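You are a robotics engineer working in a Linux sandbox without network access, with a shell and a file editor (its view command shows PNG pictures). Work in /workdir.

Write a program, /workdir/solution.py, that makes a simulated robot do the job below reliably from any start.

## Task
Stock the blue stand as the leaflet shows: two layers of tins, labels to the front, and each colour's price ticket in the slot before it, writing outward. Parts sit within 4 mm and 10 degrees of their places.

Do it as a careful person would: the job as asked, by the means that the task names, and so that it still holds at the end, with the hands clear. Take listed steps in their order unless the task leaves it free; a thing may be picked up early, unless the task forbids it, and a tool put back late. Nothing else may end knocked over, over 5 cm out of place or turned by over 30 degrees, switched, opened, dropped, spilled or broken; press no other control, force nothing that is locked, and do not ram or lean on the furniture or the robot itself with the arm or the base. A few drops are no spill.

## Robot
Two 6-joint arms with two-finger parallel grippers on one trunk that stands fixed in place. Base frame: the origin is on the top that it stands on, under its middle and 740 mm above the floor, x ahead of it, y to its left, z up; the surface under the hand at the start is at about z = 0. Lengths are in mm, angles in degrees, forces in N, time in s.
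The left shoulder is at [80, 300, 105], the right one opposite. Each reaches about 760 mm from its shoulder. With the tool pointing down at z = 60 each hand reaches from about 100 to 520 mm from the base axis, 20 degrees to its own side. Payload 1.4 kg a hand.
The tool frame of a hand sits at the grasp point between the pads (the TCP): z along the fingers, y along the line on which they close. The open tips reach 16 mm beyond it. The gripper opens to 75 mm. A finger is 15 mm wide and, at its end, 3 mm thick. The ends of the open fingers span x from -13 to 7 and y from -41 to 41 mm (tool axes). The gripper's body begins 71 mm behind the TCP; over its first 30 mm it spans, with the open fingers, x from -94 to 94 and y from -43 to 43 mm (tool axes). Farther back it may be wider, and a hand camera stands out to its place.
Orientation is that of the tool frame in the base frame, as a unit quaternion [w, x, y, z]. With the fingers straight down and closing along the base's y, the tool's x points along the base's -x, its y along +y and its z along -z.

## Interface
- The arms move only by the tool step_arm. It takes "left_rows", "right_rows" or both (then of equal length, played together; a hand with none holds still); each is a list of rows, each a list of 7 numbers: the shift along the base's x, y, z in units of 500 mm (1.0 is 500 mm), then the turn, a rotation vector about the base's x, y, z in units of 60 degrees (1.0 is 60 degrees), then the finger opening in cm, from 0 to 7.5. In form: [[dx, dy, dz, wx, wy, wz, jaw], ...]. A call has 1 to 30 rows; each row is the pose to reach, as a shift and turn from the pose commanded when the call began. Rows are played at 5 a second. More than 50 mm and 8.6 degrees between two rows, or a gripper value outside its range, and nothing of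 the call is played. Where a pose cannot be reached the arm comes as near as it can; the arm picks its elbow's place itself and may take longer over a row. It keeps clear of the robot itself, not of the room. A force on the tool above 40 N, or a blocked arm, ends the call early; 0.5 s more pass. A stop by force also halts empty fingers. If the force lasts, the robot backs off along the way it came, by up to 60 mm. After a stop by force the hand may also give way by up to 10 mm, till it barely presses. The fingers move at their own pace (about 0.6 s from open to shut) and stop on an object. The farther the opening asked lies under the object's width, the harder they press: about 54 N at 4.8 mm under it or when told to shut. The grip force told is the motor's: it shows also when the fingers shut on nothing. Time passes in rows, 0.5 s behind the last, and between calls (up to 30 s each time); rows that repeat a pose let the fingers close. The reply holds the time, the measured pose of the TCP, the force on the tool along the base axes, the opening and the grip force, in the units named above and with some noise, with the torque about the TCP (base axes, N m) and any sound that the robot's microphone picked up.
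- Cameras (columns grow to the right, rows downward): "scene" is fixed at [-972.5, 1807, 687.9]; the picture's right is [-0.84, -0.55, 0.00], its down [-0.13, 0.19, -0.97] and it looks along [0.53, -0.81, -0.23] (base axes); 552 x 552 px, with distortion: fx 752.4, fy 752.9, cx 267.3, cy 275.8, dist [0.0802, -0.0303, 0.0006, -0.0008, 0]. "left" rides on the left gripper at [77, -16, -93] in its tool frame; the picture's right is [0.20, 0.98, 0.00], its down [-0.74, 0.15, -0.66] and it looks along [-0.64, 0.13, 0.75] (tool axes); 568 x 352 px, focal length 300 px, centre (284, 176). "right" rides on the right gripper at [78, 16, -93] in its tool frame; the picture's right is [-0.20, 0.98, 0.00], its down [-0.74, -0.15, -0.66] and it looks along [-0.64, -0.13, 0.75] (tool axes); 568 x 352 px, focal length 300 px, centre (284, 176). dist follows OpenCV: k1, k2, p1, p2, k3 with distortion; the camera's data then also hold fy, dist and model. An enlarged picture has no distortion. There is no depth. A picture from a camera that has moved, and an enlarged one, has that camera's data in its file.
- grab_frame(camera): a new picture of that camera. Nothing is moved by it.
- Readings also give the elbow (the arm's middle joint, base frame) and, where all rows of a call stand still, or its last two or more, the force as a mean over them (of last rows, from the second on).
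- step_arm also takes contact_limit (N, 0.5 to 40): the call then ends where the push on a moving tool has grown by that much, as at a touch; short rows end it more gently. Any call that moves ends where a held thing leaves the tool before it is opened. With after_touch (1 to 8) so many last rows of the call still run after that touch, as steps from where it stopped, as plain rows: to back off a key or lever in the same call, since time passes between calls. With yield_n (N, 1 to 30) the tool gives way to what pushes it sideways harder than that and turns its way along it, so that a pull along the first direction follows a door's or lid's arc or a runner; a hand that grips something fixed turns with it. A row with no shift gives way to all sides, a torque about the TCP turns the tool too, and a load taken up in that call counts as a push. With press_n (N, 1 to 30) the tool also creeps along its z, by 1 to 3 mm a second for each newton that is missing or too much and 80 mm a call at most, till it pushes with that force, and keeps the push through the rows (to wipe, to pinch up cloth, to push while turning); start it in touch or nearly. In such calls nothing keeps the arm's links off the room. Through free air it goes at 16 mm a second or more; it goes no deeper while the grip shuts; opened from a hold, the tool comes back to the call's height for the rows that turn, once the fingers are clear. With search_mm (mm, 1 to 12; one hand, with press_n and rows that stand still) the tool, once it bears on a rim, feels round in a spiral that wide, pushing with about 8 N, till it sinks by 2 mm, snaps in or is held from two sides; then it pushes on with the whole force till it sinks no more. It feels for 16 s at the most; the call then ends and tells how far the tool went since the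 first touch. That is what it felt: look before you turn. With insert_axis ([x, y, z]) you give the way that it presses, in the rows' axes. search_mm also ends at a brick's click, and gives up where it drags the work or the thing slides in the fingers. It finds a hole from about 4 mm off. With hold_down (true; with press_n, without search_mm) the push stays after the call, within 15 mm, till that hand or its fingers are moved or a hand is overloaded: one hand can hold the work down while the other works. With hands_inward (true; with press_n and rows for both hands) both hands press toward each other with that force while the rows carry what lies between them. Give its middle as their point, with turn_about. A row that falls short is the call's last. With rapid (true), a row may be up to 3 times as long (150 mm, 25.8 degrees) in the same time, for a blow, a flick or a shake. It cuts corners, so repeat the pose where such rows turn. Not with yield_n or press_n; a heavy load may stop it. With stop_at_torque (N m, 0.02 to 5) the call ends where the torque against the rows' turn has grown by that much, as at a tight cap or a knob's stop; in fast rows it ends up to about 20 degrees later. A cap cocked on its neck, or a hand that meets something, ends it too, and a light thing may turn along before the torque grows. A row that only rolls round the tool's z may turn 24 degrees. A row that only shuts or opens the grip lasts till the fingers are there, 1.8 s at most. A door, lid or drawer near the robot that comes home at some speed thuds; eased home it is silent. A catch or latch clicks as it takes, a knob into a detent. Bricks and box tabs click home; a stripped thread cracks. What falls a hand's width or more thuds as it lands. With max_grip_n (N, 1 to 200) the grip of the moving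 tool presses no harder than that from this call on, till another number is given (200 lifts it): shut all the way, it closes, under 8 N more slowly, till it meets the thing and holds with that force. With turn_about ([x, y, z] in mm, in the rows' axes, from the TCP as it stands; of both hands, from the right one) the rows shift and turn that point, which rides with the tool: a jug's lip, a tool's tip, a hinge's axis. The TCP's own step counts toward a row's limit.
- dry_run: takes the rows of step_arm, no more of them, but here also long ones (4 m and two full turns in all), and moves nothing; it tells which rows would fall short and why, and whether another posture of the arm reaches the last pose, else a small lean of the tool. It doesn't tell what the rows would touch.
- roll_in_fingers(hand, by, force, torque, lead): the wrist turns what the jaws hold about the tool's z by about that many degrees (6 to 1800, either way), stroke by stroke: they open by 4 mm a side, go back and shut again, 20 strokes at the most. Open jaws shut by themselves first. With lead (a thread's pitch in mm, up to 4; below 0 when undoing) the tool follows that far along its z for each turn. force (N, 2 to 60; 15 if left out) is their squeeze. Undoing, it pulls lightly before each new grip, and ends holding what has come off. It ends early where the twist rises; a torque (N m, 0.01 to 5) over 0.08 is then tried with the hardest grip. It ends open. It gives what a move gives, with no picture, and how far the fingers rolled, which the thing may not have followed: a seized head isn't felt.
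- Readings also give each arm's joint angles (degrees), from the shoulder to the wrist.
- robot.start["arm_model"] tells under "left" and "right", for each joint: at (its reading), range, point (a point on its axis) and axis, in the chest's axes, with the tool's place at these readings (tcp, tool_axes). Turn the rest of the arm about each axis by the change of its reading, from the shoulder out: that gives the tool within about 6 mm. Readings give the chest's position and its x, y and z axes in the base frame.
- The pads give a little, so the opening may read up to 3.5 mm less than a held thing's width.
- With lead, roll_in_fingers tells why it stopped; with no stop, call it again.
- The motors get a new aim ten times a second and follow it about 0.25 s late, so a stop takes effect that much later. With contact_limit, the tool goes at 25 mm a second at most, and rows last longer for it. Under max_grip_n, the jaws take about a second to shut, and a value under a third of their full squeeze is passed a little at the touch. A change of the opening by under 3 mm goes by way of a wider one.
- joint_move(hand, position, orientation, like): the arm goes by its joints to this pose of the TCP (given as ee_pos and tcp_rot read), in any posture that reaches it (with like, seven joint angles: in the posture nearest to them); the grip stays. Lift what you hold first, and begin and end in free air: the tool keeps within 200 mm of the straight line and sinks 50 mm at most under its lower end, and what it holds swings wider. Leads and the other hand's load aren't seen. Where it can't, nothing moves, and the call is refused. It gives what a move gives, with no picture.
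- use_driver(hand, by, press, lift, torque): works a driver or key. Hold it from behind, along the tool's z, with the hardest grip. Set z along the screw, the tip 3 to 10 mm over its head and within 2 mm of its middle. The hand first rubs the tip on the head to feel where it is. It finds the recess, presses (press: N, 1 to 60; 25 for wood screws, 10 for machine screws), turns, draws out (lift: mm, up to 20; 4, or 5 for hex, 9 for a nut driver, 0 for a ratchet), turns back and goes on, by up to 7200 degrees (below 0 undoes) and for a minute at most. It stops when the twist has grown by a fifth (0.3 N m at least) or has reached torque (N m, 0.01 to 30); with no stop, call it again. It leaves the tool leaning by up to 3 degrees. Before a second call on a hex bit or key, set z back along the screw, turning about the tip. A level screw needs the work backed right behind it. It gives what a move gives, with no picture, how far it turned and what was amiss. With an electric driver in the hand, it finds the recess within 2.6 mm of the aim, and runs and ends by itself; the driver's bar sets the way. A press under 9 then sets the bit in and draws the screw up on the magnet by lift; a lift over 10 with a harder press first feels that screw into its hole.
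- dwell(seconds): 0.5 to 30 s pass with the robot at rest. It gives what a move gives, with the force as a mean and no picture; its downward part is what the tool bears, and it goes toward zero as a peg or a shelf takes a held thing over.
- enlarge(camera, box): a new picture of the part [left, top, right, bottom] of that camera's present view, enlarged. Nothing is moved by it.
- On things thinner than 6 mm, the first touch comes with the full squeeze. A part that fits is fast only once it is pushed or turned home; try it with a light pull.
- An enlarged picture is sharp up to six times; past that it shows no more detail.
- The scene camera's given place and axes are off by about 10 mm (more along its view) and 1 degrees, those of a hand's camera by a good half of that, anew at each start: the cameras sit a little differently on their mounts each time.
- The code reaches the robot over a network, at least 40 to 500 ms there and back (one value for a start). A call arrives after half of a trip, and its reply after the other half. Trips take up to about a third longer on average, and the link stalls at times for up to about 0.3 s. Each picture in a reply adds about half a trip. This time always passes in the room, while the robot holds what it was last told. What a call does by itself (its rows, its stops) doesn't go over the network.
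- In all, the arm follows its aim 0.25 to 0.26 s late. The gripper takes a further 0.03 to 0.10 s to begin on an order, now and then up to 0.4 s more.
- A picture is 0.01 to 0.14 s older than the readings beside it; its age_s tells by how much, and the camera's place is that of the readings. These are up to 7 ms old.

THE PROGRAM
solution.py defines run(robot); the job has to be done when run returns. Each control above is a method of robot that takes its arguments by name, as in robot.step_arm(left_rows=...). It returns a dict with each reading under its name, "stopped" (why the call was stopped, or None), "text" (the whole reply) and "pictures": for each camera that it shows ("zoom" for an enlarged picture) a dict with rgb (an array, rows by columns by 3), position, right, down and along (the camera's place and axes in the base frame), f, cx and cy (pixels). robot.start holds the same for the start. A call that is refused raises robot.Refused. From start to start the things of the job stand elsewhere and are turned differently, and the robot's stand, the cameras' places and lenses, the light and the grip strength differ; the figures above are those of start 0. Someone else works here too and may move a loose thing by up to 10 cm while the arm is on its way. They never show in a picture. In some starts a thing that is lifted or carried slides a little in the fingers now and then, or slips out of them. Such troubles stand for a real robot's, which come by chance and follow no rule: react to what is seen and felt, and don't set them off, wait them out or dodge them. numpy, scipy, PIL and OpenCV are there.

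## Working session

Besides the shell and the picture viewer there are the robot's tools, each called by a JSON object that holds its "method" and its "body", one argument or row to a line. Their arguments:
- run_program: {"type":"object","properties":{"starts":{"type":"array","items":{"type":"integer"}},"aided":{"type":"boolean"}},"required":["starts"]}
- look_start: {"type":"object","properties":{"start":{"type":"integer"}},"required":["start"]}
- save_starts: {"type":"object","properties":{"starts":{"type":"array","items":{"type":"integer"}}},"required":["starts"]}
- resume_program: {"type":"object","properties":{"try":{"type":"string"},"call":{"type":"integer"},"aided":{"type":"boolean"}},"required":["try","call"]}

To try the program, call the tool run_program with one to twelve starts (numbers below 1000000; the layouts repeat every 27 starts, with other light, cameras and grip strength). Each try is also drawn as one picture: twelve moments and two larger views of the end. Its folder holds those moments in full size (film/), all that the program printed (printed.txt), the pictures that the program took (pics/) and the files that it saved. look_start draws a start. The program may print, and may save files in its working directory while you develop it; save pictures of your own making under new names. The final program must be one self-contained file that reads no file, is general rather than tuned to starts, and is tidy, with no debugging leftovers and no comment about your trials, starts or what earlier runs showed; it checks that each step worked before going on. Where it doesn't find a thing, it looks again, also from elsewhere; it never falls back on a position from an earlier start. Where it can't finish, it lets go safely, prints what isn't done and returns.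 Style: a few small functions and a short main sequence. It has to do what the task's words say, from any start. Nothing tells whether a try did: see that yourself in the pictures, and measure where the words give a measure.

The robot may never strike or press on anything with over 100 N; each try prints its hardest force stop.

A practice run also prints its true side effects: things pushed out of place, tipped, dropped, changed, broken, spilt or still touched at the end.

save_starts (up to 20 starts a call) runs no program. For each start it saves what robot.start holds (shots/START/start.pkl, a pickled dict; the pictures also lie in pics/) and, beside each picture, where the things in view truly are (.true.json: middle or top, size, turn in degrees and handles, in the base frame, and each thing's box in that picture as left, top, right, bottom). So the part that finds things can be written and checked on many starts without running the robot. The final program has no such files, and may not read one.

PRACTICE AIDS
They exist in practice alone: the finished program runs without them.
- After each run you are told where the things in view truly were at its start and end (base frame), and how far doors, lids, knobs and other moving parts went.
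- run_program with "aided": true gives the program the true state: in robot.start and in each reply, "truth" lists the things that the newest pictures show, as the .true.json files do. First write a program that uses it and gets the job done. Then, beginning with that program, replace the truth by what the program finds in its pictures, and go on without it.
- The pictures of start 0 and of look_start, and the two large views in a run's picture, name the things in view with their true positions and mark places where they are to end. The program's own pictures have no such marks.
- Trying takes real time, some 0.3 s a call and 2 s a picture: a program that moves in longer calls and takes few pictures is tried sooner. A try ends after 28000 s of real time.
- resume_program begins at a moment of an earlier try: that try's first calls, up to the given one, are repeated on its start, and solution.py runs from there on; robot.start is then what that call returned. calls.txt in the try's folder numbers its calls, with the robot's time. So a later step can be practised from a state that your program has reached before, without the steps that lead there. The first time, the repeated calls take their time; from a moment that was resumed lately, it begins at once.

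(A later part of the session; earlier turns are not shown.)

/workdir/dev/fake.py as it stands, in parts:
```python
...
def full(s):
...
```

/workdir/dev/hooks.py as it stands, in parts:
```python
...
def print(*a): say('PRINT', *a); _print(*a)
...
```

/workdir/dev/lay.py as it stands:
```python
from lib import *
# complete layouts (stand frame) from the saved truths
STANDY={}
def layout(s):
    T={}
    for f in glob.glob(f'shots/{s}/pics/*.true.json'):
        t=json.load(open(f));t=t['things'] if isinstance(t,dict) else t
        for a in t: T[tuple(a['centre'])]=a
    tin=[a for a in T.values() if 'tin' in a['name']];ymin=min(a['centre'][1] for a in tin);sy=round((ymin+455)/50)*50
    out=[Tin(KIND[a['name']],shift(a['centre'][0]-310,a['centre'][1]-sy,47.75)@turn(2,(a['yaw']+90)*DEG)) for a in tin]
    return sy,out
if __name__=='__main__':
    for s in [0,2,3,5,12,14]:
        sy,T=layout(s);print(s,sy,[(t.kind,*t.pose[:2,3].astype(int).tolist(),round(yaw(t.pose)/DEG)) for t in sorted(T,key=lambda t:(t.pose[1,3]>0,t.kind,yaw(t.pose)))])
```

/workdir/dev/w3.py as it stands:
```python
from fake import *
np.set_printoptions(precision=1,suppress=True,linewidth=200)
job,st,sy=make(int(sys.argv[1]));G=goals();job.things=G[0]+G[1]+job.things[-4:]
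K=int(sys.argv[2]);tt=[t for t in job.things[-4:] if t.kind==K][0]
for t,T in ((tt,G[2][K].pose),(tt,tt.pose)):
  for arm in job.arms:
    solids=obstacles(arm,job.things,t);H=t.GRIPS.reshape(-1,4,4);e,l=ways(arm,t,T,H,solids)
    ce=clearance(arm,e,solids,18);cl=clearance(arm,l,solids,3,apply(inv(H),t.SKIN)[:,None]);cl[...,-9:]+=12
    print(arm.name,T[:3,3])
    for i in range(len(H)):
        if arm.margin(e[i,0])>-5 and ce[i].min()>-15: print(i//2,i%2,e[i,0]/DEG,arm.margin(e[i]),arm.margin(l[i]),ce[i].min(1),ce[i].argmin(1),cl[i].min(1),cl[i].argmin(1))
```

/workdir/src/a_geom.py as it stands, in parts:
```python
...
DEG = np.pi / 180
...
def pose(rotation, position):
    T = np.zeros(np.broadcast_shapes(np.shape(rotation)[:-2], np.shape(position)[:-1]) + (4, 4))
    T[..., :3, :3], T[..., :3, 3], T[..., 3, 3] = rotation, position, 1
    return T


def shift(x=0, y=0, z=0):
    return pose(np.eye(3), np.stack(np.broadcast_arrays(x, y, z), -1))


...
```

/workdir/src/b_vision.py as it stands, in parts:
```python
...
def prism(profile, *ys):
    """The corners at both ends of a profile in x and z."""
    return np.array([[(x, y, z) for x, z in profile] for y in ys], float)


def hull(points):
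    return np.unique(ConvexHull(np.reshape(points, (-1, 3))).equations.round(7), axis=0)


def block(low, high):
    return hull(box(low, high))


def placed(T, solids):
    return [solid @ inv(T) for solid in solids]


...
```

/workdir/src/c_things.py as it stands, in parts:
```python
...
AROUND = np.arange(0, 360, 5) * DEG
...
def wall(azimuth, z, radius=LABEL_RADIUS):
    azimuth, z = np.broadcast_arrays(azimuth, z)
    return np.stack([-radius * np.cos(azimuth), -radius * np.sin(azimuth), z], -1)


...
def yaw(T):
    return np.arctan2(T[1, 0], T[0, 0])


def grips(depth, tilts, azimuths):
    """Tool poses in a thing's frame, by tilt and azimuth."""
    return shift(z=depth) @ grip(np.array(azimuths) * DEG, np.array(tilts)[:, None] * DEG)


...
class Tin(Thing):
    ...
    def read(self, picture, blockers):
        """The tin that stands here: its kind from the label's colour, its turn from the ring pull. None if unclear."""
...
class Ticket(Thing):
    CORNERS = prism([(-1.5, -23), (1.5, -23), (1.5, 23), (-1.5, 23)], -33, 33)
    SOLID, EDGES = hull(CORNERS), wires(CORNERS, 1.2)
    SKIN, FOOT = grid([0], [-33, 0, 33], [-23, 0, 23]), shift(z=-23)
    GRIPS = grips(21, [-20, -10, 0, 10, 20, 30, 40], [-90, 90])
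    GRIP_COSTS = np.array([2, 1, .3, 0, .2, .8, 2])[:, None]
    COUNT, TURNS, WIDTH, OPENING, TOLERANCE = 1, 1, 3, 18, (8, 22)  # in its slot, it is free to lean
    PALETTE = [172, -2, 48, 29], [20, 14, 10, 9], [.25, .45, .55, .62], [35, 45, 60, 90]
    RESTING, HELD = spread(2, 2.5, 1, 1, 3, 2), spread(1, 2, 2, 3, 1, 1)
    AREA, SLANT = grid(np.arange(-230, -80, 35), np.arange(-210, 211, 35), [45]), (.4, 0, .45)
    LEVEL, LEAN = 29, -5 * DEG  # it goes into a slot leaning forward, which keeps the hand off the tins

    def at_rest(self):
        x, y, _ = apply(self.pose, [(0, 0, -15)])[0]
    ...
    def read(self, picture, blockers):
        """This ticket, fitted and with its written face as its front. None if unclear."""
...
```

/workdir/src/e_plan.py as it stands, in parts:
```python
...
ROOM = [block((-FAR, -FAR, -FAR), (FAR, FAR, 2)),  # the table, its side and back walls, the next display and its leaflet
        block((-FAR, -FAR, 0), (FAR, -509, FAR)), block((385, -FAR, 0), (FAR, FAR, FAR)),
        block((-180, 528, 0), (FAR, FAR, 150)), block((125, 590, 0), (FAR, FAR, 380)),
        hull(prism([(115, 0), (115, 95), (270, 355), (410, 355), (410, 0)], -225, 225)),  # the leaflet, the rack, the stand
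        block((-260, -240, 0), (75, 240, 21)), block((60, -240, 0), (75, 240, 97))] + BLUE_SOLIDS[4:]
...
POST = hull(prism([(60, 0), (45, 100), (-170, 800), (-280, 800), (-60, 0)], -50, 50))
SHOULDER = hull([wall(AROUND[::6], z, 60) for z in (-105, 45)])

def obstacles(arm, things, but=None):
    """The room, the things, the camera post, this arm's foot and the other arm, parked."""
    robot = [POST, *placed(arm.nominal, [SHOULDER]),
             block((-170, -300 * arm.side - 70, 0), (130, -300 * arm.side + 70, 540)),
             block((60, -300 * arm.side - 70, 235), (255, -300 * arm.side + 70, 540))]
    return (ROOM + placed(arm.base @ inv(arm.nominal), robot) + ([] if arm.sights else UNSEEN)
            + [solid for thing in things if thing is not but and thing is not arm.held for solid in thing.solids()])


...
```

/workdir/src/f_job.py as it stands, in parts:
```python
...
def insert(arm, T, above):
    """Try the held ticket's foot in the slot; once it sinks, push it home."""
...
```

```bash
cd /workdir && sed -i 's/if arm.margin(e\[i,0\])>-5 and ce\[i\].min()>-15:/if arm.margin(e[i,0])>-5 and ce[i].min()>-25 and T is t.pose:/; s/job.things=G\[0\]+G\[1\]+job.things\[-4:\]/job.things=G[0]+G[1]+job.things[-4:];job.things[-2].pose=G[2][0].pose/' dev/w3.py && export OMP_NUM_THREADS=1 && python3 dev/w3.py 1 2; python3 dev/w3.py 2 2 | head -7; python3 - <<'E'
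import sys;sys.path.insert(0,'/workdir/dev')
from fake import *
np.set_printoptions(precision=0)
for s in range(27):
    if s==7: continue
    sy,T=full(s);print(s,sy,'yellow robot-frame',T[-1].pose[:2,3]+(310,sy),'red',T[-4].pose[:2,3]+(310,sy),round(yaw(T[-1].pose)/DEG))
E
```

```text
left [-73.8 -55.5  28.9]
right [-73.8 -55.5  28.9]
left [-165.4 -198.4   29. ]
right [-165.4 -198.4   29. ]
0 1 [ 59.4 -10.7 124.8  84.2   8.2 -23.3] [17.5 13.5  7.6  2.9] [17.5 12.7 11.9  2.8 -5. ] [ 6.9 21.9 23.3 38.4] [58 58 17 31] [ 6.  15.  18.  25.7 11. ] [60 60 60 52 21]
1 1 [ 55.4 -21.3 127.8  82.3   4.8 -28.2] [19.4 15.5  9.8  3.2] [19.4 14.7 14.   4.6 -2.2] [-2.8 12.2 19.7 30.3] [58 58 31 27] [-2.8 15.  18.  23.9 11.6] [58 60 60 52 21]
2 0 [  8.8 -47.8 136.   91.8   0.  104.8] [ 9.9  6.7  2.6 -2.3] [ 9.9  6.1  5.4 -1.7 -9. ] [-22.9 -19.   -8.5  -1.5] [49 49 44 38] [-22.9 -16.  -13.   -4.4  12.5] [49 49 49 41 36]
2 1 [ 49.5 -31.7 130.7  81.   -0.  -34.5] [20.7 17.  11.6  3.5] [20.7 16.2 15.5  6.7  0.9] [-16.   -1.   10.4  16.1] [58 58 31 27] [-16.    2.    5.   17.   10.5] [58 58 58 31 21]
3 1 [ 40.5 -41.2 133.2  80.7  -6.9 -43.1] [21.  17.5 12.6  3.2] [21.  16.9 16.2  8.1  2.5] [-9.5 -9.5  1.3  5.5] [58 58 31 24] [-9.5 -9.5 -9.5 14.4 11.6] [58 58 58 27 21]
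4 1 [ 27.  -48.6 135.3  82.1 -16.7 -55.4] [19.6 16.5 12.  -0.2] [19.6 15.9 15.3  7.9  0.6] [-10.  -10.   -5.9  -4.6] [52 52 31 24] [-10.  -10.  -10.    8.7  13.2] [52 52 52 58 21]
5 1 [  8.  -51.1 136.9  86.3 -29.  -73.9] [ 15.4  12.4   8.  -11.1] [15.4 11.8 11.2  3.9 -4. ] [-18.6 -18.6  -9.6  -6.5] [52 52 31 24] [-18.6 -18.6 -18.6   5.3  21.3] [52 52 52 58 21]
6 1 [-13.5 -45.8 138.   94.  -39.6 -99.7] [  7.7   4.2  -0.7 -20.2] [  7.7   3.6   2.9  -5.1 -13.6] [-22.8 -22.8 -12.9  -4.5] [52 52 31 24] [-22.8 -22.8 -22.8  -2.1  10.3] [52 52 52 31 58]
left [-73.8 -55.5  28.9]
right [-73.8 -55.5  28.9]
left [-155.9 -154.3   29. ]
right [-155.9 -154.3   29. ]
0 0 [-55.8 -27.4 135.1  87.2 -13.5  41.4] [14.5 10.4  4.4 -1.8] [ 14.5   9.6   8.8  -0.9 -10.8] [-15.9 -15.9  -6.6  -2.5] [53 53 47 40] [-15.9 -15.9 -15.9   6.2  15.4] [53 53 53 51 36]
0 1 [ 44.1 -22.1 132.4  86.   11.8 -35.2] [15.7 11.6  5.6  0.9] [15.7 10.7  9.9  0.2 -9.9] [-5.2 -5.2 -2.4  4.4] [52 52 52 24] [-5.2 -5.2 -5.2  4.9 10. ] [52 52 52 27 19]
1 0 [-45.8 -37.2 135.3  87.9  -8.   52.8] [13.8 10.   4.7 -1.4] [13.8  9.3  8.6 -0.1 -9.2] [-17.5 -17.5  -5.2  -3.1] [53 53 47 40] [-17.5 -17.5 -15.1   5.4  12.1] [53 53 53 43 36]
0 -50 yellow robot-frame [ 187. -157.] red [ 94. 128.] 18
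1 -50 yellow robot-frame [ 145. -248.] red [176.  50.] -6
2 -150 yellow robot-frame [ 154. -304.] red [201.  -8.] -9
3 50 yellow robot-frame [102. -97.] red [190. 190.] -17
4 -50 yellow robot-frame [ 144. -246.] red [191.  50.] -9
5 50 yellow robot-frame [  95. -104.] red [182. 183.] -17
6 -150 yellow robot-frame [ 150. -330.] red [155. -30.] -1
8 -150 yellow robot-frame [ 178. -200.] red [209.  98.] -6
9 -150 yellow robot-frame [ 149. -337.] red [149. -37.] 0
10 -50 yellow robot-frame [ 149. -213.] red [170.  86.] -4
11 -50 yellow robot-frame [ 174. -147.] red [122. 148.] 10
12 -150 yellow robot-frame [ 169. -319.] red [185. -19.] -3
13 -100 yellow robot-frame [ 163. -224.] red [147.  76.] 3
14 -50 yellow robot-frame [ 170. -208.] red [186.  92.] -3
15 -150 yellow robot-frame [ 169. -273.] red [185.  27.] -3
16 -150 yellow robot-frame [ 155. -311.] red [181. -12.] -5
17 -50 yellow robot-frame [ 192. -202.] red [140.  93.] 10
18 -100 yellow robot-frame [ 161. -250.] red [182.  49.] -4
19 -50 yellow robot-frame [ 153. -206.] red [137.  94.] 3
20 -150 yellow robot-frame [ 192. -324.] red [161. -26.] 6
21 -50 yellow robot-frame [ 155. -182.] red [171. 118.] -3
22 -50 yellow robot-frame [ 208. -229.] red [208.  71.] 0
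23 -100 yellow robot-frame [ 142. -261.] red [163.  38.] -4
24 -150 yellow robot-frame [ 195. -266.] red [190.  34.] 1
25 50 yellow robot-frame [104. -99.] red [176. 192.] -14
26 -50 yellow robot-frame [ 198. -238.] red [167.  60.] 6
```

```bash
cd /workdir && python3 - <<'E'
def sub(f,a,b):
    s=open(f).read();assert s.count(a)==1,(f,a,s.count(a));open(f,'w').write(s.replace(a,b))
f='src/e_plan.py'
s=open(f).read();a=s.index('    robot = [POST');b=s.index('    return (ROOM +')
s=s[:a]+'''    robot = placed(arm.nominal, PARKED_ARM[:1]) + placed(shift(y=-600 * arm.side) @ arm.nominal, PARKED_ARM) + [POST]
'''+s[b:]
s=s.replace('SHOULDER = hull([wall(AROUND[::6], z, 60) for z in (-105, 45)])','''PARKED_ARM = [hull([wall(AROUND[::6], z, 60) for z in (-105, 45)]), block((-220, -65, 130), (190, 65, 430)),
              hull(prism([(50, 0), (0, 130), (-220, 160), (-40, -40)], -55, 55))]''')
open(f,'w').write(s)
sub('src/c_things.py','''GRIPS = grips(21, [-20, -10, 0, 10, 20, 30, 40], [-90, 90])
    GRIP_COSTS = np.array([2, 1, .3, 0, .2, .8, 2])[:, None]''','''GRIPS = grips(21, [-20, -10, 0, 10, 20, 30, 38, 45], [-90, 90])
    GRIP_COSTS = np.array([2, 1, .3, 0, .2, .8, 1.5, 2.5])[:, None]''')
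E
export OMP_NUM_THREADS=1; (python3 dev/fake.py t 0 1 2 3 4 5 6 8 9 10 11 12 13 > /tmp/f1.txt 2>&1 &) ; python3 dev/fake.py t 14 15 16 17 18 19 20 21 22 23 24 25 26 | grep '!'; sleep 3; grep '!' /tmp/f1.txt; sed -i 's/ and ce\[i\].min()>-25 and T is t.pose:/ and arm.name=="left":/' dev/w3.py; python3 dev/w3.py 9 2
```

```text
15 -150 ok 8 112s cpu 2s | | ! OR10 YR10 rL10 gR10 |
16 -150 FAIL 'no way' yellow ticket at y -55, z 28 5 25s cpu 0s | | ! OR10 !
20 -150 ok 10 123s cpu 2s | | ! OR10 ! YR0 YR20 rR10 gR10 |
24 -150 ok 9 113s cpu 2s | | ! OR10 ! YR10 rL10 gR10 |
1 -50 FAIL 'no way' yellow ticket at y -55, z 28 5 59s cpu 1s | | OR20 gL30 !
2 -150 FAIL 'no way' yellow ticket at y -55, z 28 5 25s cpu 0s | | ! OR10 !
4 -50 FAIL 'no way' yellow ticket at y -55, z 28 5 58s cpu 1s | | OR20 gL30 !
6 -150 FAIL 'no way' yellow ticket at y -55, z 28 5 26s cpu 0s | | ! OR10 !
8 -150 ok 8 98s cpu 2s | | ! OR10 YR20 rR10 gR10 |
9 -150 FAIL 'no way' yellow ticket at y -55, z 28 5 26s cpu 0s | | ! OR10 !
12 -150 FAIL 'no way' yellow ticket at y -55, z 28 5 26s cpu 0s | | ! OR10 !
left [-73.8 -55.5  28.9]
2 0 [-73.4  54.8  28.6  74.1  -5.9  16.9] [  8.6   3.1   6.3 -20. ] [11.3  5.2  4.   4.2 -1.9] [-42.8 -42.8 -41.9 -31.5] [ 4  4 12  4] [-38.6 -38.6 -41.  -33.9 -21.8] [ 4  4 11 12 12]
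3 0 [-72.3  53.5  30.8  72.6  -2.1  18.4] [10.8  5.7  8.6  4.1] [ 6.4 13.6 12.7 12.9  8.8] [-37.3 -41.  -36.3 -23.3] [ 4 11 12 12] [-40.4 -34.2 -35.8 -23.9 -11.8] [ 4 12 12 12 12]
4 0 [-71.2  52.6  32.4  71.4   1.8  19.4] [12.4  7.5 10.3  3.8] [14.4  8.9  7.8  8.3  3.9] [-32.  -32.  -28.6 -14.7] [ 4  4 11 12] [-29.5 -32.  -32.  -26.2 -14.2] [ 4 11 11 12 12]
5 0 [-70.   43.9  49.7  56.5   5.7  19.8] [29.7 26.5 20.7 29.1] [29.7 25.9 25.2 16.  12.9] [-16.3 -16.3 -16.3  19.6] [12 12 12 48] [-16.3 -16.3 -16.3 -16.6 -10.1] [12 12 12 12 48]
6 0 [-69.   36.9  64.5  41.2   9.   19.7] [44.5 42.  37.7 45.6] [44.5 41.6 41.1 34.5 24.4] [10.8 10.8  7.3 17.9] [12 12 57 53] [ 6.  10.8 10.8 -2.2 -2.8] [60 12 12 49 28]
7 0 [-68.1  32.5  75.1  28.4  11.9  19.2] [55.1 53.1 49.5 57.9] [55.1 52.7 52.2 46.8 38.9] [13.9 13.9 13.9 18.9] [51 51 51 51] [ 6.  14.3 14.3 10.2  9.7] [60 51 51 28 28]
right [-73.8 -55.5  28.9]
left [-161. -187.   29.]
5 0 [-80.7  58.7  30.9  42.7   4.8   8. ] [10.9  7.  11.1  6.4] [11.8  7.   6.   7.   2.8] [-53.5 -68.5 -67.4 -62.1] [ 4  4 11 13] [-54.9 -68.3 -68.3 -74.  -61.5] [ 4  4  4 13 13]
6 0 [-80.3  60.4  27.1  45.9   6.1   7.6] [ 7.1 13.5  7.2  9.2] [13.7  9.3  8.4  9.3  5.5] [-54.5 -63.2 -68.2 -56.4] [ 4  4 11 13] [-53.9 -66.1 -66.1 -72.2 -59.7] [ 4  4  4 13 13]
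7 0 [-80.   59.   30.4  43.1   7.1   7. ] [10.4  6.4 10.5 16.9] [12.5  7.9  7.1  8.   4.2] [-53.3 -68.3 -67.2 -45.9] [ 4  4 11 13] [-53.3 -67.6 -67.6 -73.9 -61.4] [ 4  4  4 13 13]
right [-161. -187.   29.]
```

```bash
cd /workdir && ls && ls src dev && wc -l src/*.py && cat src/a_geom.py
```

```text
dev
old
pics
runs
shots
solution.py
src
start0
dev:
Cs.pkl
G.pkl
G2.pkl
a.png
arm0.py
b.png
b_vision_old.py
ba.py
ba2.py
c.png
cal.py
chain.py
e1.py
e2.py
e3.py
e4.py
e5.py
e6.py
events.py
fake.py
foot.py
fr.py
g.pkl
hooks.py
joint.py
kin.py
lay.py
lib.py
lids.pkl
m0.png
m1.png
m2.png
m3.png
m4.png
mk.sh
mont.py
o1.txt
o2.txt
only_tickets.py
reach.py
reach2.py
refit.py
show.py
t1.py
t2.py
t3.py
t4.py
t5.py
t6.py
t7.py
t8.py
t9.py
tex.pkl
tile.py
tinm.py
tinobs.pkl
tk.py
trace.py
truth.py
u1.py
u2.py
u3.py
u4.py
u5.py
u6.py
u7.py
u8.py
u9.py
util.py
v1.py
vis0.py
w1.py
w2.py
w3.py
w4.py
w5.py
w6.py
w7.py
wrist.py

src:
a_geom.py
b_vision.py
c_things.py
d_arm.py
e_plan.py
f_job.py
   99 src/a_geom.py
  241 src/b_vision.py
  258 src/c_things.py
  218 src/d_arm.py
  143 src/e_plan.py
  294 src/f_job.py
 1253 total
"""Stock the blue stand: two layers of tins, labels to the front, then the four price tickets."""
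from contextlib import suppress

import cv2
import numpy as np
from scipy.ndimage import gaussian_filter1d, maximum_filter
from scipy.signal import fftconvolve
from scipy.spatial import ConvexHull
from scipy.spatial.transform import Rotation

DEG = np.pi / 180
RNG = np.random.default_rng(0)


# ---------------------------------------------------------------- poses (4 x 4 matrices, also stacked)

def pose(rotation, position):
    T = np.zeros(np.broadcast_shapes(np.shape(rotation)[:-2], np.shape(position)[:-1]) + (4, 4))
    T[..., :3, :3], T[..., :3, 3], T[..., 3, 3] = rotation, position, 1
    return T


def shift(x=0, y=0, z=0):
    return pose(np.eye(3), np.stack(np.broadcast_arrays(x, y, z), -1))


def turn(axis, angle):
    i, j = (axis + 1) % 3, (axis + 2) % 3
    T = np.tile(np.eye(4), np.shape(angle) + (1, 1))
    T[..., i, i] = T[..., j, j] = np.cos(angle)
    T[..., j, i] = np.sin(angle)
    T[..., i, j] = -T[..., j, i]
    return T


def inv(T):
    back = np.swapaxes(T[..., :3, :3], -1, -2)
    return pose(back, -(back @ T[..., :3, 3:])[..., 0])


def apply(T, points):
    return np.asarray(points) @ np.swapaxes(T[..., :3, :3], -1, -2) + T[..., None, :3, 3]


def from_vector(v):
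    """Pose from a shift and a rotation vector."""
    v = np.array(v, float)
    return pose(Rotation.from_rotvec(v[..., 3:].reshape(-1, 3)).as_matrix().reshape(v.shape[:-1] + (3, 3)), v[..., :3])


def to_vector(T):
    rotation = Rotation.from_matrix(T[..., :3, :3].reshape(-1, 3, 3)).as_rotvec()
    return np.concatenate([T[..., :3, 3], rotation.reshape(T.shape[:-2] + (3,))], -1)


def norm(v):
    return np.linalg.norm(v, axis=-1)


def grid(*axes):
    return np.stack(np.meshgrid(*axes, indexing='ij'), -1).reshape(-1, len(axes)).astype(float)


# ---------------------------------------------------------------- kinematics

UPPER, FORE, WRIST, TCP = 264.0, 252.2, 74.0, shift(44, 0, 166.3)
CHAIN = [(shift(), 2), (shift(20), 1), (shift(z=UPPER), 1), (shift(z=FORE), 1), (shift(z=WRIST), 0), (shift(), 2)]
LIMITS = np.array([[-140, -80, 20, -74, -75, -118], [140, 110, 155, 101.7, 75, 118]]) * DEG


def links(base, q):
    """The frames of the six joints and, last, of the tool."""
    frames = [base]
    for i, (offset, axis) in enumerate(CHAIN):
        frames.append(frames[-1] @ offset @ turn(axis, q[..., i]))
    return frames[1:] + [frames[-1] @ TCP]


def joints(base, T):
    """Joint angles for a tool pose; out of reach, the elbow is straight."""
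    T = inv(base) @ T @ inv(TCP)
    swing = np.arctan2(T[..., 1, 3], T[..., 0, 3])
    T = turn(2, -swing) @ T
    pitch = np.arctan2(T[..., 0, 2], T[..., 2, 2]) % (2 * np.pi)
    out, up = T[..., 0, 3] - 20 - WRIST * np.sin(pitch), T[..., 2, 3] - WRIST * np.cos(pitch)
    elbow = np.arccos(np.clip((out ** 2 + up ** 2 - UPPER ** 2 - FORE ** 2) / (2 * UPPER * FORE), -1, 1))
    shoulder = np.arctan2(out, up) - np.arctan2(FORE * np.sin(elbow), UPPER + FORE * np.cos(elbow))
    return np.stack([swing, shoulder, elbow, pitch - shoulder - elbow, -np.arcsin(np.clip(T[..., 1, 2], -1, 1)),
                     np.arctan2(T[..., 1, 0], T[..., 1, 1])], -1)


def margin(q):
    """Degrees left to the nearest joint limit."""
    return np.minimum(q - LIMITS[0], LIMITS[1] - q).min(-1) / DEG


def grip(azimuth, tilt):
    """Fingers down, closing level; the camera looks toward azimuth and the fingers lean that way by tilt."""
    return turn(2, azimuth) @ turn(1, np.pi - tilt)
```

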